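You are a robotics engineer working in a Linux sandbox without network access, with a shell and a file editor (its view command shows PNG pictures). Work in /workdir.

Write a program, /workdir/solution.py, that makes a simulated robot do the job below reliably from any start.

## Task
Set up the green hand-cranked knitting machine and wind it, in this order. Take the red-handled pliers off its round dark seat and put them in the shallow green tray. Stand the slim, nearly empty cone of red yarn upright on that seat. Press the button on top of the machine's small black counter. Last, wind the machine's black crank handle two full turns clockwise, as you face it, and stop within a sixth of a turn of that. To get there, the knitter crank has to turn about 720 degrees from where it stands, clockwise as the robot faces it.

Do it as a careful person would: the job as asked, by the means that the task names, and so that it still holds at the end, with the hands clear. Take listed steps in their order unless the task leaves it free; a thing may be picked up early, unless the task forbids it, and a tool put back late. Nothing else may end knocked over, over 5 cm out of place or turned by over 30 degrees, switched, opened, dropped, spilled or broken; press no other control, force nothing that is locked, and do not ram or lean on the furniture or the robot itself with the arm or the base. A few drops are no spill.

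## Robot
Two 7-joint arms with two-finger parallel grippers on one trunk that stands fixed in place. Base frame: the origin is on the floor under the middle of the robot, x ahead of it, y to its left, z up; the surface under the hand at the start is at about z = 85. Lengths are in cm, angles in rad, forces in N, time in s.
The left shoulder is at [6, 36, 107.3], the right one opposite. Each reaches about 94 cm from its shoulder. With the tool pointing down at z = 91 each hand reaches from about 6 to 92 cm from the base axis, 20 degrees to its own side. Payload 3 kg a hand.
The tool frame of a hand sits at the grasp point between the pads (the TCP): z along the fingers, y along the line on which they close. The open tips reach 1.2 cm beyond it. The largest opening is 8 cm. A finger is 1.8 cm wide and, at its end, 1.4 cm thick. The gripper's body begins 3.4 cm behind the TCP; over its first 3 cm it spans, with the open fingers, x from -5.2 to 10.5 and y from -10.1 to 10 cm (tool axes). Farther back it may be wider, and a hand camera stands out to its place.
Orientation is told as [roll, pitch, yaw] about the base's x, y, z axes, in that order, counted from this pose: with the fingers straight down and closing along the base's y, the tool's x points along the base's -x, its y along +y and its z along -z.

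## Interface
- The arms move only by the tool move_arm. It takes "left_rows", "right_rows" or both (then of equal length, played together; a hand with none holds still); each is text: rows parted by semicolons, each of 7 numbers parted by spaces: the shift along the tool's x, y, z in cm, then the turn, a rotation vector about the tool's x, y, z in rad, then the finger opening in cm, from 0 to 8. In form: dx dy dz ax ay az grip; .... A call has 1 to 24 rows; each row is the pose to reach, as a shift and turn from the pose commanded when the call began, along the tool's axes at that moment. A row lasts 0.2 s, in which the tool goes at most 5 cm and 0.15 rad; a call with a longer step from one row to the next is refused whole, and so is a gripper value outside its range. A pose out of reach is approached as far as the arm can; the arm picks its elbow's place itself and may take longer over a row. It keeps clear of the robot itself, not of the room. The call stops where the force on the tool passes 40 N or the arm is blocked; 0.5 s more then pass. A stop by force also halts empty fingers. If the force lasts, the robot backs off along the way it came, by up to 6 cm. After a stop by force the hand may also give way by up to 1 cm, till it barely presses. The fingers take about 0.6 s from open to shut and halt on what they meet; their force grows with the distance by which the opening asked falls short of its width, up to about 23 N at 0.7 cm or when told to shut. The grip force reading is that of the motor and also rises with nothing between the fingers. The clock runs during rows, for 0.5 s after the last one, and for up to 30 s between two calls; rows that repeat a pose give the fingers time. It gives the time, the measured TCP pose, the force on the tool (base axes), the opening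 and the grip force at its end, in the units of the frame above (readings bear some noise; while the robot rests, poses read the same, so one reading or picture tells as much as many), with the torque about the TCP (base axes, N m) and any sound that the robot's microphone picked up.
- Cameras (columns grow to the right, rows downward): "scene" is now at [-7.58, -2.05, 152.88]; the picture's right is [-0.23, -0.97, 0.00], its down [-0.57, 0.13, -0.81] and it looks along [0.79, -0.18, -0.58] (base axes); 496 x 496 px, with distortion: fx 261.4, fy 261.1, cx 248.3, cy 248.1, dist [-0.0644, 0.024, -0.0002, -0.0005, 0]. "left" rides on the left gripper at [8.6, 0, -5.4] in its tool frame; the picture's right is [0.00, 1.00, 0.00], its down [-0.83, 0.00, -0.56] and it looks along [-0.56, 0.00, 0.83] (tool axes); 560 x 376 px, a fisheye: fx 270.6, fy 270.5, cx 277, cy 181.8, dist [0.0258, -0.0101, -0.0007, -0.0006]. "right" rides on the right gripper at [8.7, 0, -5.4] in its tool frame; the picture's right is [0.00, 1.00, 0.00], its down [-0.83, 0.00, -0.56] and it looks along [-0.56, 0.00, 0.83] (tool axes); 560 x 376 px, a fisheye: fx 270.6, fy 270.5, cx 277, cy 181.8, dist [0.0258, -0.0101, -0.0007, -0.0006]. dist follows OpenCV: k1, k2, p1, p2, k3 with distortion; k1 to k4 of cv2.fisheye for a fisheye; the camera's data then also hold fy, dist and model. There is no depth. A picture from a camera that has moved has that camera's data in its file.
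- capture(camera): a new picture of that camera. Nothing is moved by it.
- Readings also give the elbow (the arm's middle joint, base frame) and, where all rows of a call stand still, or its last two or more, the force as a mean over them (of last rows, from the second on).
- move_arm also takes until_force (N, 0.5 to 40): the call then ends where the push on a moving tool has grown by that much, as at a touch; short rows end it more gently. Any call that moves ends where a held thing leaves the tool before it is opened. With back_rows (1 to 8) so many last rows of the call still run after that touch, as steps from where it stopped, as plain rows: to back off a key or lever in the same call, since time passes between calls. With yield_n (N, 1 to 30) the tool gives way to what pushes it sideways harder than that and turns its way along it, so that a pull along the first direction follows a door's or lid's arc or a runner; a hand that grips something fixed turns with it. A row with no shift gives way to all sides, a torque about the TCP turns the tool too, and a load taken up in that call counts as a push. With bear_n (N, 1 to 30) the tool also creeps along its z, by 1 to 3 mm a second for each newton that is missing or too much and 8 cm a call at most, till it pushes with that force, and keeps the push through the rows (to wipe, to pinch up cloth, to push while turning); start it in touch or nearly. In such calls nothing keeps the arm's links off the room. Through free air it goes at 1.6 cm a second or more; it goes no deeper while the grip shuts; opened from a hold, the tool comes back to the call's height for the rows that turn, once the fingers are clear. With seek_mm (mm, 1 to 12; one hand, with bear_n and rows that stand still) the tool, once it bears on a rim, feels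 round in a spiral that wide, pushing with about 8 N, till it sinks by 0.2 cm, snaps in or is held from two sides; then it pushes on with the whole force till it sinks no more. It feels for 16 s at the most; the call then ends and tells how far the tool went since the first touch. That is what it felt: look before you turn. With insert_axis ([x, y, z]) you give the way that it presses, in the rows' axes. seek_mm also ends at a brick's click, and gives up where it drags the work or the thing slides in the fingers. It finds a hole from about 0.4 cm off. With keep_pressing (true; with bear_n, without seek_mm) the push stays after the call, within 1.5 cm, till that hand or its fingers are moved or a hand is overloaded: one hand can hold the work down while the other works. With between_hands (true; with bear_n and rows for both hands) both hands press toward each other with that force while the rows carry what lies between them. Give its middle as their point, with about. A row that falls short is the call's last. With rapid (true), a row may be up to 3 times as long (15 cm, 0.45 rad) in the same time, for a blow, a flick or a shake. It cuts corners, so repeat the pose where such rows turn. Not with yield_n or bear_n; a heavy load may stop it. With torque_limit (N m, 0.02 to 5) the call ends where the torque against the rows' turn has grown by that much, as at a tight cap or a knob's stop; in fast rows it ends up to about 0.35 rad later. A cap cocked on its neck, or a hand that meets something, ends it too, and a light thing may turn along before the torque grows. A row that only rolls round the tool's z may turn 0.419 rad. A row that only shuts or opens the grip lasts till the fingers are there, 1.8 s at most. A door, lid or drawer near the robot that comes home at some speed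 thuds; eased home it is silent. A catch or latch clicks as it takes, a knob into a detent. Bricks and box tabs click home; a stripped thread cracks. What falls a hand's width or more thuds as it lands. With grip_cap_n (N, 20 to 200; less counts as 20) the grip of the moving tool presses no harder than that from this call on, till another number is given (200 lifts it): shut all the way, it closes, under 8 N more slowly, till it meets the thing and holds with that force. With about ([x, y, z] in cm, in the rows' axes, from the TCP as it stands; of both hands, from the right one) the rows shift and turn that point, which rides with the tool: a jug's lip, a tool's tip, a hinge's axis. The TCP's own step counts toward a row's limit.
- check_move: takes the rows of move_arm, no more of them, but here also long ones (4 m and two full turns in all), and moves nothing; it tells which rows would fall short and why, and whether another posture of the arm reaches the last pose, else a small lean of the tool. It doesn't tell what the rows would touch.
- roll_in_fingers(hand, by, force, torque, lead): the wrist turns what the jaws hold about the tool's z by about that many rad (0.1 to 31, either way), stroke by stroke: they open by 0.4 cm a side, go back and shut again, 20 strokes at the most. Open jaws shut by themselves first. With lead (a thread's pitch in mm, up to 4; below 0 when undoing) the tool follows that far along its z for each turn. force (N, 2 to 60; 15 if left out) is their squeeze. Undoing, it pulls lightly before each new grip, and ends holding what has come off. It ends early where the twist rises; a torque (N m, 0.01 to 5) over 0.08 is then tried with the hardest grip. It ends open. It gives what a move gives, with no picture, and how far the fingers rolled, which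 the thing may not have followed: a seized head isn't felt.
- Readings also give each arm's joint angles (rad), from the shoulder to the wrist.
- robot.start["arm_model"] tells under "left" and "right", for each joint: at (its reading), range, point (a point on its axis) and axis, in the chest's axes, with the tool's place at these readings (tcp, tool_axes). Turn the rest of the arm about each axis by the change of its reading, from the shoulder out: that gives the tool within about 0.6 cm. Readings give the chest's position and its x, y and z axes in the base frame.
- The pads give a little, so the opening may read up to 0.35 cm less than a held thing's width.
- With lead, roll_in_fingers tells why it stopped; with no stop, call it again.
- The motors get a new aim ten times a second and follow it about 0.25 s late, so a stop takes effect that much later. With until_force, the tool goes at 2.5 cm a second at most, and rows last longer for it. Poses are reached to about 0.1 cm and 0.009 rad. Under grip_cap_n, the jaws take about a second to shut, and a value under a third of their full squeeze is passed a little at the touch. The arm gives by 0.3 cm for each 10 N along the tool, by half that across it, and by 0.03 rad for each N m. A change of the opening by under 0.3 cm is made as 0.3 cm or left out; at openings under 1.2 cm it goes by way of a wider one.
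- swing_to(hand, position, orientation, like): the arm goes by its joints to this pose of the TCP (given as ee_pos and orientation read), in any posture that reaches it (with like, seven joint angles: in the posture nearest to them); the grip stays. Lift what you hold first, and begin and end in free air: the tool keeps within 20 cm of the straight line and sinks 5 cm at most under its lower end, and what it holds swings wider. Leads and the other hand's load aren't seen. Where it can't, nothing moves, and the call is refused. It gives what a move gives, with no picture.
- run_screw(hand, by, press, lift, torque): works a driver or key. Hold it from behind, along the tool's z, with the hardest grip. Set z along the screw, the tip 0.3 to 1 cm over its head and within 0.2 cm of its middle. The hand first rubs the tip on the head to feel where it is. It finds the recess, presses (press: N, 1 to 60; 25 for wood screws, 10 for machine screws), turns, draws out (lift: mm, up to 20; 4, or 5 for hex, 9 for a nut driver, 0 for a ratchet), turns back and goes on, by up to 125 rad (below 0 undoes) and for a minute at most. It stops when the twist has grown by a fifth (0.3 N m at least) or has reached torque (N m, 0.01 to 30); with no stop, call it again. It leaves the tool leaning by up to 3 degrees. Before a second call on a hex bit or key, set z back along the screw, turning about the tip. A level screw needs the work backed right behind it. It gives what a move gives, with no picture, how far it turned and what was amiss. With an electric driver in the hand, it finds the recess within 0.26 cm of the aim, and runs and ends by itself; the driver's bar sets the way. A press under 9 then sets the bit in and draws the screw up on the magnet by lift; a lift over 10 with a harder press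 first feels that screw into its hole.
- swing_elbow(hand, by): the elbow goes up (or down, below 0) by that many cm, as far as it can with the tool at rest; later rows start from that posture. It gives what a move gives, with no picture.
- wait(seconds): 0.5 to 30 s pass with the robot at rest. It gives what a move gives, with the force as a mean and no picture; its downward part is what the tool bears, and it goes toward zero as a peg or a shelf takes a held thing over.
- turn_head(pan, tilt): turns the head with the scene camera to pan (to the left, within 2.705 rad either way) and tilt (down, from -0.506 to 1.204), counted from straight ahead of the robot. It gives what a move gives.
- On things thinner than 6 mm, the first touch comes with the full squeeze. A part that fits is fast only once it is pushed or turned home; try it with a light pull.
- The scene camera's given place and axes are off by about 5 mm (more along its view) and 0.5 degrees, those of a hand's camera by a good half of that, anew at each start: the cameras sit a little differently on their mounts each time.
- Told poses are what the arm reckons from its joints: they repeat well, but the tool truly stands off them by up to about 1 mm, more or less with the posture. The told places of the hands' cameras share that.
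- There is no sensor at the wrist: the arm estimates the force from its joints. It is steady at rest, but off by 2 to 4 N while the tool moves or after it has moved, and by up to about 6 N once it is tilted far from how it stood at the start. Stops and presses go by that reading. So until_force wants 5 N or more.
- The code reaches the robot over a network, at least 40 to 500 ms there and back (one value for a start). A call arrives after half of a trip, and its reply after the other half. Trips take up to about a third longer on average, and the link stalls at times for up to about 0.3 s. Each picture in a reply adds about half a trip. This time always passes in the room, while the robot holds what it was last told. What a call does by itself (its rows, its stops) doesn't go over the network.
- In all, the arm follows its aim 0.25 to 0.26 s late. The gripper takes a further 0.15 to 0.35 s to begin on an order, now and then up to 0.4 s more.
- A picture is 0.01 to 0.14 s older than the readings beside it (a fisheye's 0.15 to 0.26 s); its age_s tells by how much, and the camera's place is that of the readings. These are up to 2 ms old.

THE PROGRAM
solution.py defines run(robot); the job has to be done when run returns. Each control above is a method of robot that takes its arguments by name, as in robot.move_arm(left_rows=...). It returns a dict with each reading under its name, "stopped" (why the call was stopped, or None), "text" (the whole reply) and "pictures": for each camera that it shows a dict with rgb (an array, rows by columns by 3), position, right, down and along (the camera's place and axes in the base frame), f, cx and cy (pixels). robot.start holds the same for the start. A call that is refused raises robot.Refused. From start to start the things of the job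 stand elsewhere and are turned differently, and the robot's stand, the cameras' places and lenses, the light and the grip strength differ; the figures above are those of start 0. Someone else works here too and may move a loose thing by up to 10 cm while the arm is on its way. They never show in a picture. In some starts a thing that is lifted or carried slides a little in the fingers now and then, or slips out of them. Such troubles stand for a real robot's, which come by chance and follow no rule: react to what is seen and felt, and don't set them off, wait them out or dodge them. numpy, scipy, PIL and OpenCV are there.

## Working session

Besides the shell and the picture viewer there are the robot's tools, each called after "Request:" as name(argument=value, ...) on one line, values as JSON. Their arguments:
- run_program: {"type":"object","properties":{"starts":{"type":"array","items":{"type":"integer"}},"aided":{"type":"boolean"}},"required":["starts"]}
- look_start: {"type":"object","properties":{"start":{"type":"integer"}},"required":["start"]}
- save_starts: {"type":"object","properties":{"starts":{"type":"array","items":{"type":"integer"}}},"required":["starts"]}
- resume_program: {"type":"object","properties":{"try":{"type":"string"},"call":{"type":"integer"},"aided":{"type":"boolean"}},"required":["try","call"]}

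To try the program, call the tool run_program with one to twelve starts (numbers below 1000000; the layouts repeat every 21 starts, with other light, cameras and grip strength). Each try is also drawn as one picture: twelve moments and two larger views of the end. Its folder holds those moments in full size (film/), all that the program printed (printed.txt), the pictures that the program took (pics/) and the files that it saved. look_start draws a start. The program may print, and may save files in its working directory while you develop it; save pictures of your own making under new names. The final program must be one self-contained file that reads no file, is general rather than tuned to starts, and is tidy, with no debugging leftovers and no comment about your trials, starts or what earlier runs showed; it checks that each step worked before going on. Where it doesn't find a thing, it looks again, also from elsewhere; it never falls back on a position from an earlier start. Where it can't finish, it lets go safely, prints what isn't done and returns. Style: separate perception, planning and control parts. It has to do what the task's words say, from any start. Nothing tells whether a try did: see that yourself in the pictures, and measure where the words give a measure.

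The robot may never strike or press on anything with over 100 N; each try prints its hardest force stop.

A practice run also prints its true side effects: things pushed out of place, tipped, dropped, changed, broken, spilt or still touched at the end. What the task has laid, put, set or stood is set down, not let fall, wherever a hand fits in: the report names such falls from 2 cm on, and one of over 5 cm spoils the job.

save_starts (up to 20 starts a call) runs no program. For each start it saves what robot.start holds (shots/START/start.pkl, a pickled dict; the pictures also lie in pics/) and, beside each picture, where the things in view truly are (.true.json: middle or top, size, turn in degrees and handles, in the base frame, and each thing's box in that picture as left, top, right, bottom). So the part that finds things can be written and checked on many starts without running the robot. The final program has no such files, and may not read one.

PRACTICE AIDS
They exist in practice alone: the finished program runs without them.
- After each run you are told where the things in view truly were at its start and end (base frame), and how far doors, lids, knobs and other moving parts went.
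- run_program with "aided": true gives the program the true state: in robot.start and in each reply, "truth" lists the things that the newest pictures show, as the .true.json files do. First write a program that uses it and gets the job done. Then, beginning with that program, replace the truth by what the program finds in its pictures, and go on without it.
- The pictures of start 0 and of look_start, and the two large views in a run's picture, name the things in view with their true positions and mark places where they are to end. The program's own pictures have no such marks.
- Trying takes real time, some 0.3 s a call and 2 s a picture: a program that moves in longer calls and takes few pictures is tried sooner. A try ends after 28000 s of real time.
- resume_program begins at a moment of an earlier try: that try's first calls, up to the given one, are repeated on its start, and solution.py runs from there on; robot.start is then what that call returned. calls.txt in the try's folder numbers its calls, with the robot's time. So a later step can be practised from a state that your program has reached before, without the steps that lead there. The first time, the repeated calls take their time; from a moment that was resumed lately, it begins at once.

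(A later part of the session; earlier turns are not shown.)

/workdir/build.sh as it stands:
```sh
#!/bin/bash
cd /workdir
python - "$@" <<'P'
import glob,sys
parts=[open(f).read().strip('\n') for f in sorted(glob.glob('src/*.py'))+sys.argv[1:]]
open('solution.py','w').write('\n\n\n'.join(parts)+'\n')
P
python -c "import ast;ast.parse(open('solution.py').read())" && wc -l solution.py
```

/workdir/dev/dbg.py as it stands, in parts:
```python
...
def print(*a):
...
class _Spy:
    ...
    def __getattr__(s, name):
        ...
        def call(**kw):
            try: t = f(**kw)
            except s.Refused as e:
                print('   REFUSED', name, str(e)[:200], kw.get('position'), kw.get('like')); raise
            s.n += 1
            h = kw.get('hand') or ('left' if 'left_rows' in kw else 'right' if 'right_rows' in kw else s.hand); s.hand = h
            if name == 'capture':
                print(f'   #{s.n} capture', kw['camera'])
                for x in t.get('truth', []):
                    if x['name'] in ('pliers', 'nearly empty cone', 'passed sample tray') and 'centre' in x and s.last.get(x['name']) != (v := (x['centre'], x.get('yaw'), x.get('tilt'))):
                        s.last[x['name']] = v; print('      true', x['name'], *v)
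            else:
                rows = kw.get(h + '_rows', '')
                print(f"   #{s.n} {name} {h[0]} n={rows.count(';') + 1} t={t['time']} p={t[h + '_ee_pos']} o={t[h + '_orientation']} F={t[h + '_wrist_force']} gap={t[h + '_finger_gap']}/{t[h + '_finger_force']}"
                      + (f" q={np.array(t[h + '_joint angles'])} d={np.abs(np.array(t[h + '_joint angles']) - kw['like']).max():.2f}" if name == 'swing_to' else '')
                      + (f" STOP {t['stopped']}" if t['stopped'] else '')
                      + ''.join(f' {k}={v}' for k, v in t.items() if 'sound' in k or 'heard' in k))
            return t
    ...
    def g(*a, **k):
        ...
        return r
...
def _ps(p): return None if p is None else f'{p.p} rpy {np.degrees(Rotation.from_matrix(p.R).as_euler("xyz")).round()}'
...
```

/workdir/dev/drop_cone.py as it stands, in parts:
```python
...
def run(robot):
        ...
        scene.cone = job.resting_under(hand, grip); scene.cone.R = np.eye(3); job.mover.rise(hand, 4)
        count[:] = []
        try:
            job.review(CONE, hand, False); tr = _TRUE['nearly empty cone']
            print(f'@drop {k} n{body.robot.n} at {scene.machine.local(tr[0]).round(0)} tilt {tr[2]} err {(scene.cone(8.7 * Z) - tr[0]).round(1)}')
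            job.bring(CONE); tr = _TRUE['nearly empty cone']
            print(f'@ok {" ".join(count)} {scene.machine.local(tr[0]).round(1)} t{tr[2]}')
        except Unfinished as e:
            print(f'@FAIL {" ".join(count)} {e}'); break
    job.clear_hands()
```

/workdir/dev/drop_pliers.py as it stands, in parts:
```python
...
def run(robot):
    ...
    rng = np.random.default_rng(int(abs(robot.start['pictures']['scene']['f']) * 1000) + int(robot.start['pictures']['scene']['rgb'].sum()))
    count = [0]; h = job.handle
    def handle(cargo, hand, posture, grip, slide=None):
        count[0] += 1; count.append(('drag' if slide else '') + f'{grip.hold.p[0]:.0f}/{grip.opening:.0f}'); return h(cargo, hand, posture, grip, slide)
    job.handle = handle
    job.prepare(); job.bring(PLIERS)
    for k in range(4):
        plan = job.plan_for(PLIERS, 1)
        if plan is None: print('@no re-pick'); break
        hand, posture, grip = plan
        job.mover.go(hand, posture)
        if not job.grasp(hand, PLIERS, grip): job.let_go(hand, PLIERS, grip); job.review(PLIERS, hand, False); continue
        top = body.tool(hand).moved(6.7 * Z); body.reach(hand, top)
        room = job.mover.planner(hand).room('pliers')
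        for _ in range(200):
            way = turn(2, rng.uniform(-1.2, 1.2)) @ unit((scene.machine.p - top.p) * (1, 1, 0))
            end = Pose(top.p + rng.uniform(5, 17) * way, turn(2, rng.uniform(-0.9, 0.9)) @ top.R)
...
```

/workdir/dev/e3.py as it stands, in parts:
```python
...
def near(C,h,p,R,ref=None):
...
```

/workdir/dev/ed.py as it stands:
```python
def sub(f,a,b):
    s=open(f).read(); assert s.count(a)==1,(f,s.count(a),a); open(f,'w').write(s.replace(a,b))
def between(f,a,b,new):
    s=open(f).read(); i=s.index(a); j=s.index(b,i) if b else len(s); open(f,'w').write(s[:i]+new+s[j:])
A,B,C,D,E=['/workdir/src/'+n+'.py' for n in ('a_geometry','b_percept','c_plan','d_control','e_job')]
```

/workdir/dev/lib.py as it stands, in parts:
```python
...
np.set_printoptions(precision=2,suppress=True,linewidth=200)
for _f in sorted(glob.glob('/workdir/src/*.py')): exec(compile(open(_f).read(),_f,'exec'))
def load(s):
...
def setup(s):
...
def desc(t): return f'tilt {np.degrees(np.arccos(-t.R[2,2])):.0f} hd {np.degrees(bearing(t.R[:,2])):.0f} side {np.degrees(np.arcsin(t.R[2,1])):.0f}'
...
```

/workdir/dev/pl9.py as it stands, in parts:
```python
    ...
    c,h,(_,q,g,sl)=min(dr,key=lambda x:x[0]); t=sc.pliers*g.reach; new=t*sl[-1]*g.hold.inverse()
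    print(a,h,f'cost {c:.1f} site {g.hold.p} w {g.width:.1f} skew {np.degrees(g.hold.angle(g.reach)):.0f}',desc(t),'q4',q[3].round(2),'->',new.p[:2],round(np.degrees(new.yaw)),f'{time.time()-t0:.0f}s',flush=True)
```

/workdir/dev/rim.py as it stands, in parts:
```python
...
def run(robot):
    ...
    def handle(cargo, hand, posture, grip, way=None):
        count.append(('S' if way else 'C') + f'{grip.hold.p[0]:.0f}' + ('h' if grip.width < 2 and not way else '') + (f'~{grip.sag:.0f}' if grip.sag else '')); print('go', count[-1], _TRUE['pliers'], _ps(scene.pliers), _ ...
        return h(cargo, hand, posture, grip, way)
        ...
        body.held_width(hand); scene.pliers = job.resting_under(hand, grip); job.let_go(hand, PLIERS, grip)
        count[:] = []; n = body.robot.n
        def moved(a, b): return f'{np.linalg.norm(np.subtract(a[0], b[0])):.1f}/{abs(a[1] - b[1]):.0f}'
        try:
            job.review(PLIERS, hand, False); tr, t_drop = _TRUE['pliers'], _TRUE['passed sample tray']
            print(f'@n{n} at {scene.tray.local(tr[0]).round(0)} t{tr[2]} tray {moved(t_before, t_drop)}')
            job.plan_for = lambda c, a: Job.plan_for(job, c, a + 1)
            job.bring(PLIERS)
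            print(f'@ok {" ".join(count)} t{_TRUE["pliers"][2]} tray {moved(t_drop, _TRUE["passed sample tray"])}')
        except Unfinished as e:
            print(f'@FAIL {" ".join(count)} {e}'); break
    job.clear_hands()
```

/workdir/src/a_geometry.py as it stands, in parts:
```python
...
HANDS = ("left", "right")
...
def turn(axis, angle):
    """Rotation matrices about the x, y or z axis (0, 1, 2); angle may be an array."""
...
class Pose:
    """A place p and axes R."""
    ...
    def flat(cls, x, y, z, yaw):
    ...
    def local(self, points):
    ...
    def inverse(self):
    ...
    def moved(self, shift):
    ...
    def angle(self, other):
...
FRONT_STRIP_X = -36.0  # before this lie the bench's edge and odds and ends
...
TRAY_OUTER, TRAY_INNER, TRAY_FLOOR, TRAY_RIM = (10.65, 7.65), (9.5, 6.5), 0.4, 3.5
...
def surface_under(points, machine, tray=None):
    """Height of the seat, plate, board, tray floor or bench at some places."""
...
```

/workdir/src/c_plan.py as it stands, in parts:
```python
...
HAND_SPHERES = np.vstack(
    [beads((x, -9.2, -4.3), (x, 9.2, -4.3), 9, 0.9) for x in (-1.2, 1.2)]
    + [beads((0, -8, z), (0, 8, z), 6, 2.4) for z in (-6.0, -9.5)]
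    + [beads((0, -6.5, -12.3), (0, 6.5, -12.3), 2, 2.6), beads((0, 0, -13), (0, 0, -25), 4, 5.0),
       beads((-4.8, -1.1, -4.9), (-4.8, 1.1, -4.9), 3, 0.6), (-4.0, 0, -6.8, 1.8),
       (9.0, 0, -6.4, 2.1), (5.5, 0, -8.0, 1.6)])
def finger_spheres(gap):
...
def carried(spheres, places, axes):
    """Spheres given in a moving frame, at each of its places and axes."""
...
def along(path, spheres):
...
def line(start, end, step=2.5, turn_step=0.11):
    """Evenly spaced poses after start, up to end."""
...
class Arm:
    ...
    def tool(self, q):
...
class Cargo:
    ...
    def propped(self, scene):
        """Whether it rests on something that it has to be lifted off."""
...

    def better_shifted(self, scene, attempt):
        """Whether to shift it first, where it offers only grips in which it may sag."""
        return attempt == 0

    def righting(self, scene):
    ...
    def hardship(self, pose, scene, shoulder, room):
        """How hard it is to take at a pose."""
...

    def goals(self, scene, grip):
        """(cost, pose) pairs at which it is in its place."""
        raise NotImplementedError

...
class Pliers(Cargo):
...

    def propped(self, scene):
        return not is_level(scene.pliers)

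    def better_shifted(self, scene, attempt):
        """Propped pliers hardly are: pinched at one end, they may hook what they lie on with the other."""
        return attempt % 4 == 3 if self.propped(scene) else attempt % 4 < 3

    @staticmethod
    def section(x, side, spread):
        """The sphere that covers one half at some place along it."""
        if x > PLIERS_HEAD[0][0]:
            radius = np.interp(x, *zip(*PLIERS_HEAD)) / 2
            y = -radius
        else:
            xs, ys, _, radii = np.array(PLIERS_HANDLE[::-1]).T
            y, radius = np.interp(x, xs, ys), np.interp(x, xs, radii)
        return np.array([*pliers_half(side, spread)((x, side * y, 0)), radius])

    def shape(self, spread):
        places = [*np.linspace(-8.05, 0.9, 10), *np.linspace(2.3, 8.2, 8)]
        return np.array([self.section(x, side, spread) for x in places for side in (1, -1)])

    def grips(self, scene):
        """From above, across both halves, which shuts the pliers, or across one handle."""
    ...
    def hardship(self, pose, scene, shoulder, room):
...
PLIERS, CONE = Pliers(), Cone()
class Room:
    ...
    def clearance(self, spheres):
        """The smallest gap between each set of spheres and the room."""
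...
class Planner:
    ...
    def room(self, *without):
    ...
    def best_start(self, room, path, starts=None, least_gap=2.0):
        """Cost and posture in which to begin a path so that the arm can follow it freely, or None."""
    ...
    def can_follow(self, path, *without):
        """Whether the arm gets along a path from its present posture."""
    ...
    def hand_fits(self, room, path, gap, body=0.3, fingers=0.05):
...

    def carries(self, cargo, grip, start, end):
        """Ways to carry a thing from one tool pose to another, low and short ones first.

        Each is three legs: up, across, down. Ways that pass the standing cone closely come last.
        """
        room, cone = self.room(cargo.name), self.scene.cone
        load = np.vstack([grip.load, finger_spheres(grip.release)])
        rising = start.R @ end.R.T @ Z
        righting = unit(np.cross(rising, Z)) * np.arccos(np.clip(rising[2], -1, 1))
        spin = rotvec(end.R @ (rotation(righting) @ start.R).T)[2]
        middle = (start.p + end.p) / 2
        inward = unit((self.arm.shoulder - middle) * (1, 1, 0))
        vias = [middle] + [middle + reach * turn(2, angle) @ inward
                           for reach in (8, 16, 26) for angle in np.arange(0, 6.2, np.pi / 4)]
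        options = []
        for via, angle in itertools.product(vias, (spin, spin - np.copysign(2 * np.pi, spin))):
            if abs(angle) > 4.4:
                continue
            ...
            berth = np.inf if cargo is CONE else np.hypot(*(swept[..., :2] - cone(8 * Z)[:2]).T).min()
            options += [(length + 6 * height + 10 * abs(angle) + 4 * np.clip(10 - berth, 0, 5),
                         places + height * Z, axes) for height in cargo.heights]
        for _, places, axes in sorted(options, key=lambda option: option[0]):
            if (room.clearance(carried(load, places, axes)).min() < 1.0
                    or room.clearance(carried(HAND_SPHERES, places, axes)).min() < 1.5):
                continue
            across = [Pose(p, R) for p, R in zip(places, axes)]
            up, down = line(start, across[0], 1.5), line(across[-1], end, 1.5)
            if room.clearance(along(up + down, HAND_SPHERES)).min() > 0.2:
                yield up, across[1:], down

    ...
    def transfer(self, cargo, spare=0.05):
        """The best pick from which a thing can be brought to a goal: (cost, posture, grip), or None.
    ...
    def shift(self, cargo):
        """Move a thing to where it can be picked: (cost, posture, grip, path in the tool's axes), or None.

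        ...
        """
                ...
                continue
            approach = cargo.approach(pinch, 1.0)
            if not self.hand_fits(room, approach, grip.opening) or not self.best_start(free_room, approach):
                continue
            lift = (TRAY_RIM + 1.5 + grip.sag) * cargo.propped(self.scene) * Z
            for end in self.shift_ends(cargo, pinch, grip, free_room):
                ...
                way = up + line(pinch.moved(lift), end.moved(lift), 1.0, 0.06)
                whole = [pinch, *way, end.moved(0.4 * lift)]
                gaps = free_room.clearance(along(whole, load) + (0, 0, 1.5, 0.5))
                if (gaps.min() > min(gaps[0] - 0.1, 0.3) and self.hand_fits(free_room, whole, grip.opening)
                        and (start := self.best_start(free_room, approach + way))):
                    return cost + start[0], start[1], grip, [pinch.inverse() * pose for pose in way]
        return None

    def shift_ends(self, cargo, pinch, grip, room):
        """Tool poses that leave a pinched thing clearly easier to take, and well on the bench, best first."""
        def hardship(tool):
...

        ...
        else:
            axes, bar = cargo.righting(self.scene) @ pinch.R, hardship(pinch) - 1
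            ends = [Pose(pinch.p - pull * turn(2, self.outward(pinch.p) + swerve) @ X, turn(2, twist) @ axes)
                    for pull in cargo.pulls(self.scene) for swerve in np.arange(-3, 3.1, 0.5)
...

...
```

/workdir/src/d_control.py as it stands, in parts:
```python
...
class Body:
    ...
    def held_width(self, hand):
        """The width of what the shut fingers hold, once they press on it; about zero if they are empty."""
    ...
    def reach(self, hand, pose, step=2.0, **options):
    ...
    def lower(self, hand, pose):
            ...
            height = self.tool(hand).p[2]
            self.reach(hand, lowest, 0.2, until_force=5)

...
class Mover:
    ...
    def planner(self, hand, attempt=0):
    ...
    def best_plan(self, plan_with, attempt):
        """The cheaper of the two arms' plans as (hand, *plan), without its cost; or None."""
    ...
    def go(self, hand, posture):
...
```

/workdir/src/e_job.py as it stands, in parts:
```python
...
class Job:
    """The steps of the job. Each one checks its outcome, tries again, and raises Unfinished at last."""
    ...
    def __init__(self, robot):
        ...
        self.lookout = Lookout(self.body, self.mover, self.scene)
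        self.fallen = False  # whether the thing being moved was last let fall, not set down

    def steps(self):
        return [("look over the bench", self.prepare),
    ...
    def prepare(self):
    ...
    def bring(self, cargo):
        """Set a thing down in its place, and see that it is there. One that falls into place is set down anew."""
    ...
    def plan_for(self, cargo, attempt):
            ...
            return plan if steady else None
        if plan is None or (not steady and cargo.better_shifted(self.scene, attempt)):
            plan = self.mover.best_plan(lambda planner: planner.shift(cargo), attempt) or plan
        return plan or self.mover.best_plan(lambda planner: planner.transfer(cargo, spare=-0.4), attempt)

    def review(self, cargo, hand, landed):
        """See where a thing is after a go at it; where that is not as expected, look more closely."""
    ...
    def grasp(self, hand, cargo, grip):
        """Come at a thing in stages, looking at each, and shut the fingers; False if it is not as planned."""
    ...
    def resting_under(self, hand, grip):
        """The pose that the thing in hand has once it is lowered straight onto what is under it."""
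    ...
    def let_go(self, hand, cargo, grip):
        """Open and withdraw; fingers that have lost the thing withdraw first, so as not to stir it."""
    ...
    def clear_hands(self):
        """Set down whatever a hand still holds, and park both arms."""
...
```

View /tmp/show.png

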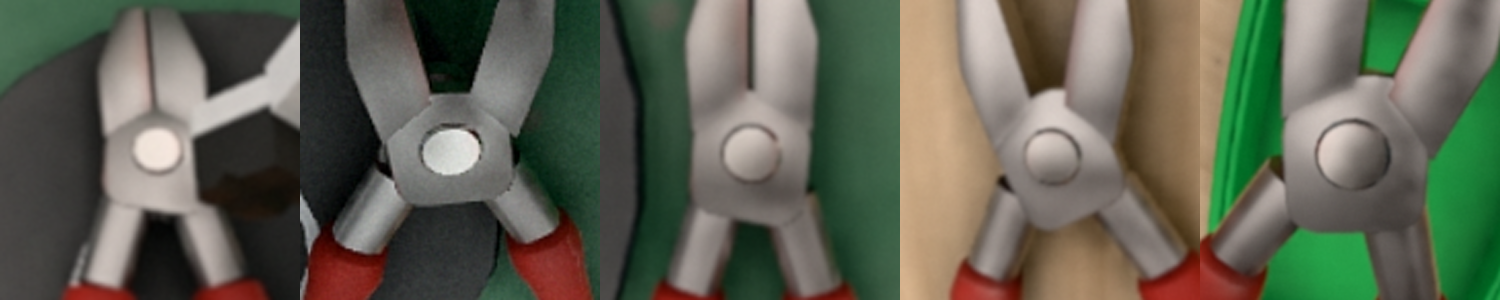

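```bash
cd /workdir && cat > /tmp/e.py <<'E'
exec(open('dev/ed.py').read())
sub(C,'''                whole = [pinch, *way, end.moved(0.4 * lift)]
                gaps = free_room.clearance(along(whole, load) + (0, 0, 1.5, 0.5))
                if (gaps.min() > min(gaps[0] - 0.1, 0.3) and self.hand_fits(free_room, whole, grip.opening)
                        and (start := self.best_start(free_room, approach + way))):
''','''                whole = [pinch, *way, end.moved(0.4 * lift)]
                if (self.comes_free(free_room, pose, grip, whole) and self.hand_fits(free_room, whole, grip.opening)
                        and (start := self.best_start(free_room, approach + way))):
''')
sub(C,'''            if not self.hand_fits(room, approach, grip.opening) or not self.best_start(free_room, approach):
                continue
''','''            if not (self.comes_free(free_room, pose, grip, [pinch]) and self.hand_fits(room, approach, grip.opening)
                    and self.best_start(free_room, approach)):
                continue
''')
sub(C,'''    def shift_ends(self, cargo, pinch, grip, room):
''','''    @staticmethod
    def comes_free(room, pose, grip, path):
        """Whether a thing that is pinched where it lies and taken along a path only draws away from what is near."""
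        course = [tool * grip.hold.inverse() for tool in path]
        gaps = room.clearance(along([pose, *line(pose, course[0]), *course], grip.shape) + (0, 0, 1.0, 0.9))
        return (gaps > np.minimum(np.maximum.accumulate(gaps), 0) - 0.1).all()

    def shift_ends(self, cargo, pinch, grip, room):
''')
sub(C,'''    def carries(self, cargo, grip, start, end):
''','''    def unhooking(self, start, load):
        """Tool poses that draw a thing beside the tray out from under its lip; none if it lies clear of that."""
        places = self.scene.tray.local(start(load[:, :3]))
        beyond = np.abs(places[:, :2]) - TRAY_OUTER
        beside = (beyond.max(1) > -0.7) & (places[:, 2] < TRAY_RIM - 0.8)
        needs = beside * (0.8 + load[:, 3] - beyond.max(1))
        part = needs.argmax()
        wall = beyond[part].argmax()
        outward = np.sign(places[part, wall]) * self.scene.tray.R[:, wall]
        return [start.moved(1.2 * Z), start.moved(1.8 * Z + needs[part] * outward)] if needs[part] > 0 else []

    def carries(self, cargo, grip, start, end):
''')
sub(C,'''        load = np.vstack([grip.load, finger_spheres(grip.release)])
        rising =''','''        load = np.vstack([grip.load, finger_spheres(grip.release)])
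        freeing = self.unhooking(start, grip.load)
        start = freeing[-1] if freeing else start
        rising =''')
sub(C,"up, down = line(start, across[0], 1.5), line(across[-1], end, 1.5)","up, down = freeing + line(start, across[0], 1.5), line(across[-1], end, 1.5)")
sub(C,'''    def better_shifted(self, scene, attempt):
        """Whether to shift it first, where it offers only grips in which it may sag."""
        return attempt == 0
''','''    def better_shifted(self, scene, goes):
        """Whether to shift it first, where for so many goes in a row it offers only grips in which it may sag."""
        return goes % 4 > 0
''')
sub(C,'''    def better_shifted(self, scene, attempt):
        """Propped pliers hardly are: pinched at one end, they may hook what they lie on with the other."""
        return attempt % 4 == 3 if self.propped(scene) else attempt % 4 < 3
''','''    def better_shifted(self, scene, goes):
        """Propped pliers hardly are: pinched at one end, they may hook what they lie on with the other."""
        return super().better_shifted(scene, goes) != self.propped(scene)
''')
sub(E,'''        self.fallen = False  # whether the thing being moved was last let fall, not set down
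''','''        self.fallen = False  # whether the thing being moved was last let fall, not set down
        self.unsteady = 0    # goes in a row at which it has offered no steady grip
''')
sub(E,'''        self.fallen = False
        for attempt''','''        self.fallen, self.unsteady = False, 0
        for attempt''')
sub(E,'''        if plan is None or (not steady and cargo.better_shifted(self.scene, attempt)):
''','''        self.unsteady = 0 if steady else self.unsteady + 1
        if plan is None or (not steady and cargo.better_shifted(self.scene, self.unsteady)):
''')
sub(D,"self.reach(hand, lowest, 0.2, until_force=5)","self.reach(hand, lowest, 0.1, until_force=5)")
E
python /tmp/e.py && cat > dev/pl11.py <<'E'
exec(open('dev/lib.py').read())
sc,P=setup(1)
for sp in (0.3,0.4,0.45,0.5,0.55):
    sc.spread=sp; t0=time.time()
    tr=min([(r[0],h,r) for h in HANDS if (r:=P[h].transfer(PLIERS))],key=lambda x:x[0]); g=tr[2][2]
    print(sp,tr[1],f'{tr[0]:.1f}',g.hold.p,g.opening,g.width,g.sag,desc(g.hold),end=' ')
    dr=[(r[0],h,r) for h in HANDS if (r:=P[h].shift(PLIERS))] if g.sag else []
    print([(h,r[2].hold.p,r[3][-1].p) for c,h,r in dr],round(time.time()-t0))
E
python dev/pl11.py; grep -h "^spot pliers True" runs/0[34]*/log.txt | awk '{print $NF}' | sort -n | awk '{b=int($1*20)/20; c[b]++} END{for(k in c) print k,c[k]}' | sort -n
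```

```text
0 943
0.05 88
0.1 36
0.15 17
0.2 11
0.25 8
0.3 11
0.35 9
0.4 15
0.45 48
0.5 11
0.55 3Traceback (most recent call last):
  File "/workdir/dev/pl11.py", line 5, in <module>
    tr=min([(r[0],h,r) for h in HANDS if (r:=P[h].transfer(PLIERS))],key=lambda x:x[0]); g=tr[2][2]
ValueError: min() iterable argument is empty
```

```bash
cd /workdir && sed -i 's/setup(1)/setup(4)/' dev/pl11.py && python dev/pl11.py
```

```text
0.3 right 3.7 [0.2 0.  0.6] 8.0 4.8533333333333335 0.0 tilt 0 hd 0 side 0 [] 3
0.4 right 4.6 [0.35 0.   0.7 ] 8.0 4.8533333333333335 0.0 tilt 12 hd 180 side 0 [] 3
0.45 right 5.6 [0.27 0.   0.65] 8.0 4.8533333333333335 0.0 tilt 6 hd 180 side 0 [] 2
0.5 right 6.5 [0.27 0.   0.65] 8.0 4.8533333333333335 0.0 tilt 6 hd 180 side 0 [] 2
0.55 right 10.1 [-0.31  3.21  0.6 ] 4.688571428571429 1.4885714285714284 6.0 tilt 0 hd 0 side 0 [('left', array([5.1 , 0.  , 0.75]), array([-1.8 ,  6.71, -0.84])), ('right', array([4.8, 0. , 0.6]), array([-3.96, -5.77,  0.  ]))] 4
```

```bash
cd /workdir && cat > /tmp/e.py <<'E'
exec(open('dev/ed.py').read())
sub(C,'''    def goals(self, scene, grip):
        """(cost, pose) pairs at which it is in its place."""
''','''    def least_gain(self, scene):
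        """By how much a shift has to lessen that to be worth it."""
        return 1.0

    def goals(self, scene, grip):
        """(cost, pose) pairs at which it is in its place."""
''')
sub(C,'''    def goals(self, scene, grip):
        """On the tray's floor;''','''    def least_gain(self, scene):
        """Wide open, they gain enough from the pinch, which shuts them."""
        return -1.0 if scene.spread > 0.4 else 1.0

    def goals(self, scene, grip):
        """On the tray's floor;''')
sub(C,"hardship(pinch) - 1\n","hardship(pinch) - cargo.least_gain(self.scene)\n")
E
python /tmp/e.py; (python dev/pl7.py 0 1 2 3 4 5 6 7 8 9 10 > /tmp/a.txt 2>&1 &  python dev/pl7.py 11 12 13 14 15 16 17 18 19 20 > /tmp/b.txt 2>&1; wait); cat /tmp/a.txt /tmp/b.txt
```

```text
0: pliers l x-0.1 h5.1 n15 (2s) | cone r x0.0 h6.1 n31 (3s) |
1: drag l; pliers l x0.5 h5.1 n15 (2s) | cone l x0.0 h4.1 n19 (2s) |
2: pliers l x0.3 h5.1 n28 (2s) | cone l x0.0 h4.1 n13 (2s) |
3: drag l; pliers l x0.2 h5.1 n13 (1s) | cone l x0.0 h4.1 n21 (2s) |
4: pliers r x0.2 h5.1 n22 (2s) | cone r x0.0 h4.1 n30 (6s) |
5: pliers r x0.3 h5.1 n28 (2s) | cone l x0.0 h4.1 n11 (1s) |
6: pliers l x0.3 h5.1 n20 (3s) | cone l x0.0 h4.1 n11 (1s) |
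7: pliers r x0.2 h5.1 n21 (2s) | cone r x0.0 h4.1 n16 (1s) |
8: pliers r x0.2 h5.1 n21 (2s) | cone r x0.0 h4.1 n17 (2s) |
9: pliers l x0.2 h5.1 n25 (3s) | cone l x0.0 h4.1 n19 (4s) |
10: pliers l x0.5 h5.1 n22 (2s) | cone l x0.0 h4.1 n19 (1s) |
11: pliers l x0.3 h5.1 n28 (2s) | cone l x0.0 h4.1 n14 (2s) |
12: pliers l x0.3 h5.1 n30 (2s) | cone l x0.0 h4.1 n13 (2s) |
13: pliers l x0.1 h5.1 n22 (2s) | cone l x0.0 h4.1 n21 (2s) |
14: pliers r x0.1 h5.1 n22 (4s) | cone l x0.0 h4.1 n14 (1s) |
15: pliers l x0.5 h5.1 n24 (2s) | cone l x0.0 h4.1 n23 (2s) |
16: drag l; pliers l x0.5 h5.1 n27 (3s) | cone l x0.0 h4.1 n16 (1s) |
17: pliers l x0.3 h5.1 n25 (2s) | cone l x0.0 h4.1 n21 (2s) |
18: drag l; pliers l x0.1 h5.1 n20 (3s) | cone l x0.0 h4.1 n13 (1s) |
19: pliers r x0.3 h5.1 n27 (2s) | cone r x0.0 h4.1 n27 (3s) |
20: drag l; pliers l x0.1 h5.1 n12 (2s) | cone l x0.0 h4.1 n20 (2s) |
```

```bash
cd /workdir && cat > dev/pl12.py <<'E'
import sys
src=open('dev/lib.py').read()
if sys.argv[1]=='old': src=src.replace('/workdir/src/','/workdir/old/src_047/')
exec(src)
rng=np.random.default_rng(int(sys.argv[2]))
for k in range(int(sys.argv[3])):
    s=int(rng.integers(21)); sc,P=setup(s); p0=sc.pliers
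    room=P['left'].room('pliers'); shape=PLIERS.shape(0)
    for _ in range(3000):
        t=rng.random(); p=p0.p*(1-t)+sc.tray.p*t+rng.normal(0,4,3); yaw=rng.uniform(-np.pi,np.pi)
        pl=Pose.flat(*p[:2],0,yaw); pl.p[2]=surface_under(pl(X),sc.machine,sc.tray)+.8
        gap=room.clearance(carried(shape,pl.p,pl.R)+(0,0,0.3,0))
        near=room.clearance(carried(shape,pl.p,pl.R)+(0,0,2.3,0))
        if gap>0 and near<2.0 and (np.abs(sc.tray.local(pl.p)[:2])>TRAY_INNER).any(): break
    sc.pliers=pl; o=f'{k} L{s} z{pl.p[2]-85:.1f}:'; t0=time.time()
    for j in range(4):
        tr=[(r[0],h,r) for h in HANDS if (r:=P[h].transfer(PLIERS))]
        tr=min(tr,key=lambda x:x[0]) if tr else None
        if tr and not tr[2][2].sag:
            g=tr[2][2]; o+=' steady'+(' unhook' if sys.argv[1]!='old' and P['left'].unhooking(sc.pliers*g.reach,g.load) else ''); break
        dr=[(r[0],h,r) for h in HANDS if (r:=P[h].shift(PLIERS))]
        if not dr: o+=f' NOSHIFT sag{tr[2][2].sag}' if tr else ' NONE'; break
        c,h,(_,q,g,sl)=min(dr,key=lambda x:x[0]); new=sc.pliers*g.reach*sl[-1]*g.hold.inverse()
        o+=f' shift x{g.hold.p[0]:.0f} sk{np.degrees(g.hold.angle(g.reach)):.0f};'
        new.p[2]=surface_under(new(X),sc.machine)+.8; sc.pliers=new
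    print(o,f'{time.time()-t0:.0f}s',flush=True)
E
(timeout 560 python dev/pl12.py old 1 30 > /tmp/a.txt 2>&1 & timeout 560 python dev/pl12.py new 1 30 > /tmp/b.txt 2>&1; wait); paste -d'|' /tmp/a.txt <(cut -d: -f2 /tmp/b.txt)
```

```text
0 L9 z0.8: steady 2s| steady 2s
1 L10 z2.9: steady 2s| steady 2s
2 L1 z2.3: steady 1s| steady unhook 1s
3 L5 z0.8: steady 3s| steady 3s
4 L8 z0.8: steady 2s| steady unhook 2s
5 L5 z0.8: shift x-4 sk0; steady 4s| shift x-4 sk0; steady 4s
6 L2 z0.8: shift x-4 sk0; steady 8s| shift x-4 sk0; steady 8s
7 L9 z0.8: steady 1s| steady 1s
8 L9 z0.8: shift x-4 sk0; steady 4s| shift x-4 sk0; steady 4s
9 L0 z2.3: steady 1s| steady 1s
10 L8 z2.9: steady 2s| steady 2s
11 L15 z2.3: steady 1s| steady unhook 1s
12 L19 z2.3: steady 1s| steady 1s
13 L16 z0.8: shift x5 sk0; steady 5s| shift x5 sk0; steady 5s
14 L15 z2.3: steady 1s| steady 1s
15 L18 z0.8: steady 2s| steady 2s
16 L3 z2.3: steady 1s| steady 1s
17 L3 z2.3: steady 2s| steady 2s
18 L3 z2.3: steady 2s| steady 2s
19 L1 z2.3: shift x-4 sk0; steady 5s| shift x-4 sk0; shift x-5 sk0; steady 11s
20 L8 z0.8: shift x-4 sk0; steady 5s| shift x-4 sk0; steady 5s
21 L10 z0.8: steady 1s| steady unhook 1s
22 L8 z0.8: steady 3s| steady 3s
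23 L1 z2.9: steady 2s| steady 2s
24 L6 z0.8: steady 2s| steady 2s
25 L2 z2.3: steady 2s| steady 2s
26 L2 z0.8: steady 2s| steady unhook 2s
27 L18 z0.8: shift x-4 sk0; steady 11s| shift x-4 sk0; steady 11s
28 L5 z0.8: shift x-4 sk10; steady 7s| shift x-4 sk10; steady 6s
29 L1 z2.3: shift x-4 sk0; steady 7s| shift x-4 sk0; steady 7s
```

```bash
cd /workdir && cat > dev/lip.py <<'E'


# ---- development only: recovery drill for pliers lying under the tray's lip ----
def run(robot):
    job = Job(_Spy(robot)); body, scene = job.body, job.scene
    rng = np.random.default_rng(int(abs(robot.start['pictures']['scene']['f']) * 1000) + int(robot.start['pictures']['scene']['rgb'].sum()))
    count = []; h = job.handle
    def handle(cargo, hand, posture, grip, way=None):
        hook = not way and job.mover.planner(hand).unhooking(scene.pliers * grip.reach, grip.load)
        count.append(('S' if way else 'C') + f'{grip.hold.p[0]:.0f}' + ('h' if grip.width < 2 and not way else '') + (f'~{grip.sag:.0f}' if grip.sag else '') + ('u' if hook else '')); print('go', count[-1], _TRUE['pliers'], _ps(scene.pliers))
        return h(cargo, hand, posture, grip, way)
    job.handle = handle
    job.prepare(); job.bring(PLIERS)
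    def moved(a, b): return f'{np.linalg.norm(np.subtract(a[0], b[0])):.1f}/{abs(a[1] - b[1]):.0f}'
    for k in range(3):
        plan = job.mover.best_plan(lambda p: p.transfer(PLIERS), 0)
        if plan is None or plan[2].sag: print('@no re-pick'); break
        hand, posture, grip = plan
        job.mover.go(hand, posture)
        if not job.grasp(hand, PLIERS, grip): job.let_go(hand, PLIERS, grip); job.review(PLIERS, hand, False); continue
        top = body.tool(hand).moved(4.9 * Z); body.reach(hand, top)
        room = job.mover.planner(hand).room('pliers'); tray = scene.tray
        for _ in range(3000):
            wall, sign = rng.integers(2), rng.choice([-1, 1]); out = sign * tray.R[:, wall]
            end = Pose(top.p + rng.uniform(-8, 8) * tray.R[:, 1 - wall] + 20 * out, turn(2, rng.uniform(-1.2, 1.2)) @ top.R)
            loc = tray.local(end(grip.load[:, :3])); g = sign * loc[:, wall] - grip.load[:, 3] - TRAY_OUTER[wall]
            if abs(loc[g.argmin(), 1 - wall]) > TRAY_INNER[1 - wall] - 1: continue
            end = end.moved((1.0 - g.min()) * out); low = end.moved(-5.2 * Z); fin = low.moved(-1.6 * out)
            path = line(top, end) + line(end, low) + [fin]
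            if (scene.machine.local(end(grip.load[:, :3]))[:, 0].min() > FRONT_STRIP_X - 3 and room.clearance(along([low.moved(0.7 * Z)], grip.load))[0] > 0.5 and room.clearance(along([fin.moved(0.7 * Z)], np.vstack([finger_spheres(6.4), HAND_SPHERES])))[0] > 0.3
                    and job.mover.planner(hand).can_follow(path, 'pliers')): break
        else: print('@no site'); break
        t_before = _TRUE['passed sample tray']
        if body.reach(hand, end) and body.reach(hand, low, 1.0): body.reach(hand, fin, 0.3)
        body.held_width(hand); scene.pliers = job.resting_under(hand, grip); job.let_go(hand, PLIERS, grip)
        count[:] = []; n = body.robot.n
        try:
            job.review(PLIERS, hand, False); tr, t_drop = _TRUE['pliers'], _TRUE['passed sample tray']
            print(f'@n{n} at {scene.tray.local(tr[0]).round(0)} {"tip" if grip.shape[g.argmin(), 0] > 0 else "end"} t{tr[2]} tray {moved(t_before, t_drop)}')
            job.bring(PLIERS)
            print(f'@ok {" ".join(count)} t{_TRUE["pliers"][2]} tray {moved(t_drop, _TRUE["passed sample tray"])}')
        except Unfinished as e:
            print(f'@FAIL {" ".join(count)} {e}'); break
    job.clear_hands()
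E
./build.sh dev/dbg.py dev/lip.py
```

```text
2300 solution.py
```

Request:
run_program(starts=[2,4,6,12], aided=true)

```text
start 2: the program ran to its end; ended at 445 s after 262 calls; force stops 1, the hardest at 50 N; side effects: none; picture: runs/050_start2/film.png
truly, at the start (base frame, cm): pliers middle [84.8, 24.3, 87.9], turned 117.0 degrees; passed sample tray top [49.2, 65.3, 85.4], turned -10.0 degrees; nearly empty cone middle [60.4, 23.7, 93.7], turned -39.0 degrees; knitter supply seat top [86.0, 25.0, 87.1], turned -90.0 degrees; knitter zero button middle [74.0, 11.5, 91.6], slid to -0.0 (shut 0.0, open 0.4); knitter crank middle [67.8, -2.0, 99.0], turned to 0.0 degrees (shut 0.0, open 360.0); wax ring middle [44.0, 22.8, 85.8], turned 90.0 degrees; passed sample tray middle [49.2, 65.3, 86.7], turned -10.0 degrees; knitter cam ring middle [87.0, -2.1, 110.3], turned to 0.0 degrees (shut 0.0, open 360.0)
truly, at the end (base frame, cm): pliers middle [53.4, 68.3, 86.2], turned 28.0 degrees; passed sample tray top [52.6, 68.3, 85.4], turned 2.0 degrees; nearly empty cone middle [60.4, 23.7, 93.7], turned -39.0 degrees; knitter supply seat top [86.0, 25.0, 87.1], turned -90.0 degrees; knitter zero button middle [74.0, 11.5, 91.6], slid to -0.0 (shut 0.0, open 0.4); knitter crank middle [67.8, -2.0, 99.0], turned to 0.0 degrees (shut 0.0, open 360.0)
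truly, parts that move: knitter zero button slides from 0 (shut) to 4 (open) mm: -0 at the start, -0 to -0 on the way, -0 at the end; knitter crank turns from 0 (shut) to 360 (open) degrees: 0 at the start, 0 to 0 on the way, 0 at the end; knitter cam ring turns from 0 (shut) to 360 (open) degrees: 0 at the start, 0 to 0 on the way, 0 at the end; guides drawer slides from 0 (shut) to 360 (open) mm: 0 at the start, 0 to 0 on the way, 0 at the end; hand winder crank turns from 0 (shut) to 360 (open) degrees: 0 at the start, 0 to 52.1 on the way, 46.6 at the end; hand winder platter turns from 0 (shut) to 360 (open) degrees: 0 at the start, 0 to 0 on the way, 0 at the end
@n50 at [  6. -16.   1.] tip t1 tray 0.1/0 | !rise !hoist !carry !grasp !grasp !rise !rise !rise !rise !rise !rise !carry @ok C0u C-3h~6 C-0h~8u C0 t1 tray 12.6/3 | #174 STOP stopped in row 6 (left hand): the force on the tool passed its limit at 50 N (the rea | @n178 at [  5. -10.   3.] end t22 tray 9.2/7 | !grasp @ok C-0h~8u C0~4 t1 tray 0.2/1 | @n236 at [ -3. -16.   1.] end t1 tray 0.1/0 | @ok C0u t1 tray 0.4/1 |

start 4: the program ran to its end; ended at 409 s after 235 calls; force stops 0; side effects: passed tray was pushed out of place; passed tray is still touched; pliers is still touched; pliers was dropped, not set down; pliers was let fall 6 cm into its place; picture: runs/050_start4/film.png
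truly, at the start (base frame, cm): pliers middle [77.7, -13.9, 87.9], turned 76.0 degrees; passed sample tray top [34.5, -7.5, 85.4], turned 52.0 degrees; nearly empty cone middle [34.4, -47.6, 93.7], turned 149.0 degrees; knitter supply seat top [76.0, -15.0, 87.1], turned -90.0 degrees; knitter zero button middle [64.0, -28.5, 91.6], slid to -0.0 (shut 0.0, open 0.4); knitter crank middle [57.8, -42.0, 99.0], turned to 0.0 degrees (shut 0.0, open 360.0); knitter cam ring middle [77.0, -42.1, 110.3], turned to 0.0 degrees (shut 0.0, open 360.0); wax ring middle [34.0, -36.3, 85.8], turned 90.0 degrees; passed sample tray middle [34.5, -7.5, 86.7], turned 52.0 degrees
truly, at the end (base frame, cm): pliers middle [11.4, -15.0, 78.2], turned 0.0 degrees; passed sample tray top [19.4, -16.1, 74.4], turned 87.0 degrees; nearly empty cone middle [34.4, -47.6, 93.7], turned 149.0 degrees; knitter supply seat top [76.0, -15.0, 87.1], turned -90.0 degrees; knitter zero button middle [64.0, -28.5, 91.6], slid to -0.0 (shut 0.0, open 0.4); knitter crank middle [57.8, -42.0, 99.0], turned to 0.0 degrees (shut 0.0, open 360.0); yarn cone middle [39.0, 77.0, 93.7], turned -99.0 degrees; hand winder platter middle [63.0, 35.5, 98.7], turned to 0.0 degrees (shut 0.0, open 360.0); hand winder crank middle [51.7, 35.5, 90.2], turned to 0.0 degrees (shut 0.0, open 360.0); wax ring middle [34.0, -36.3, 85.8], turned 90.0 degrees
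truly, parts that move: knitter zero button slides from 0 (shut) to 4 (open) mm: -0 at the start, -0 to -0 on the way, -0 at the end; knitter crank turns from 0 (shut) to 360 (open) degrees: 0 at the start, 0 to 0 on the way, 0 at the end; knitter cam ring turns from 0 (shut) to 360 (open) degrees: 0 at the start, 0 to 0 on the way, 0 at the end; hand winder platter turns from 0 (shut) to 360 (open) degrees: 0 at the start, 0 to 0 on the way, 0 at the end; hand winder crank turns from 0 (shut) to 360 (open) degrees: 0 at the start, 0 to 0 on the way, 0 at the end; guides drawer slides from 0 (shut) to 360 (open) mm: 0 at the start, 0 to 0 on the way, -0 at the end
@n58 at [18.  0.  1.] end t1 tray 0.2/0 | !rise !rise !hoist !carry REFUSED | !rise REFUSED | !rise REFUSED | !rise !rise !rise !rise !rise !rise !rise !rise !rise !rise !rise !carry REFUSED | !rise REFUSED | !rise REFUSED | !rise REFUSED | !rise REFUSED | !rise REFUSED | !rise @FAIL C0u C0~4 the pliers cannot be found |

start 6: the program ran to its end; ended at 305 s after 188 calls; force stops 0; side effects: none; picture: runs/050_start6/film.png
truly, at the start (base frame, cm): pliers middle [79.7, -1.1, 87.9], turned 105.0 degrees; passed sample tray top [46.3, 16.1, 85.4], turned 88.0 degrees; nearly empty cone middle [60.8, -6.8, 93.7], turned 94.0 degrees; knitter supply seat top [81.0, 0.0, 87.1], turned -90.0 degrees; knitter zero button middle [69.0, -13.5, 91.6], slid to -0.0 (shut 0.0, open 0.4); knitter crank middle [62.8, -27.0, 99.0], turned to 0.0 degrees (shut 0.0, open 360.0); knitter cam ring middle [82.0, -27.2, 110.3], turned to 0.0 degrees (shut 0.0, open 360.0); passed sample tray middle [46.3, 16.1, 86.7], turned 88.0 degrees; wax ring middle [39.0, -24.8, 85.8], turned 90.0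 degrees
truly, at the end (base frame, cm): pliers middle [48.5, 15.8, 86.2], turned 61.0 degrees; passed sample tray top [47.0, 15.7, 85.4], turned 88.0 degrees; nearly empty cone middle [60.8, -6.8, 93.7], turned 94.0 degrees; knitter supply seat top [81.0, 0.0, 87.1], turned -90.0 degrees; knitter zero button middle [69.0, -13.5, 91.6], slid to -0.0 (shut 0.0, open 0.4); knitter crank middle [62.8, -27.0, 99.0], turned to 0.0 degrees (shut 0.0, open 360.0); hand winder crank middle [56.7, 50.5, 90.2], turned to 0.0 degrees (shut 0.0, open 360.0); hand winder platter middle [68.0, 50.5, 98.7], turned to 0.0 degrees (shut 0.0, open 360.0)
truly, parts that move: knitter zero button slides from 0 (shut) to 4 (open) mm: -0 at the start, -0 to -0 on the way, -0 at the end; knitter crank turns from 0 (shut) to 360 (open) degrees: 0 at the start, 0 to 0 on the way, 0 at the end; knitter cam ring turns from 0 (shut) to 360 (open) degrees: 0 at the start, 0 to 0 on the way, 0 at the end; hand winder crank turns from 0 (shut) to 360 (open) degrees: 0 at the start, 0 to 0 on the way, 0 at the end; hand winder platter turns from 0 (shut) to 360 (open) degrees: 0 at the start, 0 to 0 on the way, 0 at the end; guides drawer slides from 0 (shut) to 360 (open) mm: 0 at the start, 0 to 0 on the way, 0 at the end
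#26 LOST | !carry @n69 at [18. -5.  1.] end t1 tray 0.2/0 | #84 LOST | !carry @ok C0u C0u t1 tray 0.0/0 | #121 LOST | @n124 at [ 3. -2.  3.] end t12 tray 0.2/0 | @ok C0~4 t1 tray 0.2/0 | @n164 at [19. -3.  1.] end t1 tray 0.1/0 | @ok C0u t1 tray 0.0/0 |

start 12: the program ran to its end; ended at 271 s after 157 calls; force stops 0; side effects: none; picture: runs/050_start12/film.png
truly, at the start (base frame, cm): pliers middle [80.7, -0.1, 87.9], turned 165.0 degrees; passed sample tray top [41.0, 35.4, 85.4], turned 41.0 degrees; nearly empty cone middle [57.3, -8.8, 93.7], turned 146.0 degrees; knitter supply seat top [81.0, 0.0, 87.1], turned -90.0 degrees; knitter zero button middle [69.0, -13.5, 91.6], slid to -0.0 (shut 0.0, open 0.4); knitter crank middle [62.8, -27.0, 99.0], turned to 0.0 degrees (shut 0.0, open 360.0); knitter cam ring middle [82.0, -27.1, 110.3], turned to 0.0 degrees (shut 0.0, open 360.0); hand winder platter middle [68.0, 50.5, 98.7], turned to 0.0 degrees (shut 0.0, open 360.0); passed sample tray middle [41.0, 35.4, 86.7], turned 41.0 degrees; hand winder crank middle [56.7, 50.5, 90.2], turned to 0.0 degrees (shut 0.0, open 360.0); wax ring middle [39.0, -1.3, 85.8], turned 90.0 degrees
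truly, at the end (base frame, cm): pliers middle [39.2, 36.2, 86.2], turned -116.0 degrees; passed sample tray top [40.3, 35.5, 85.4], turned 39.0 degrees; nearly empty cone middle [57.3, -8.8, 93.7], turned 146.0 degrees; knitter supply seat top [81.0, 0.0, 87.1], turned -90.0 degrees; knitter zero button middle [69.0, -13.5, 91.6], slid to -0.0 (shut 0.0, open 0.4); knitter crank middle [62.8, -27.0, 99.0], turned to 0.0 degrees (shut 0.0, open 360.0); hand winder crank middle [56.7, 50.5, 90.2], turned to 0.0 degrees (shut 0.0, open 360.0); hand winder platter middle [68.0, 50.5, 98.7], turned to 0.0 degrees (shut 0.0, open 360.0); passed sample tray middle [40.3, 35.5, 86.7], turned 39.0 degrees
truly, parts that move: knitter zero button slides from 0 (shut) to 4 (open) mm: -0 at the start, -0 to -0 on the way, -0 at the end; knitter crank turns from 0 (shut) to 360 (open) degrees: 0 at the start, 0 to 0 on the way, 0 at the end; knitter cam ring turns from 0 (shut) to 360 (open) degrees: 0 at the start, 0 to 0 on the way, 0 at the end; hand winder platter turns from 0 (shut) to 360 (open) degrees: 0 at the start, 0 to 0 on the way, 0 at the end; hand winder crank turns from 0 (shut) to 360 (open) degrees: 0 at the start, 0 to 0 on the way, 0 at the end; guides drawer slides from 0 (shut) to 360 (open) mm: 0 at the start, 0 to 0 on the way, 0 at the end
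@n55 at [ -2. -15.   1.] tip t1 tray 0.3/1 | @ok C0~4 t1 tray 1.4/1 | @n96 at [ -5. -15.   1.] end t1 tray 0.2/0 | @ok C0~4u t1 tray 0.1/0 | @n134 at [ -0. -15.   1.] end t1 tray 0.1/0 | @ok C0~4u t1 tray 1.2/2 |
```

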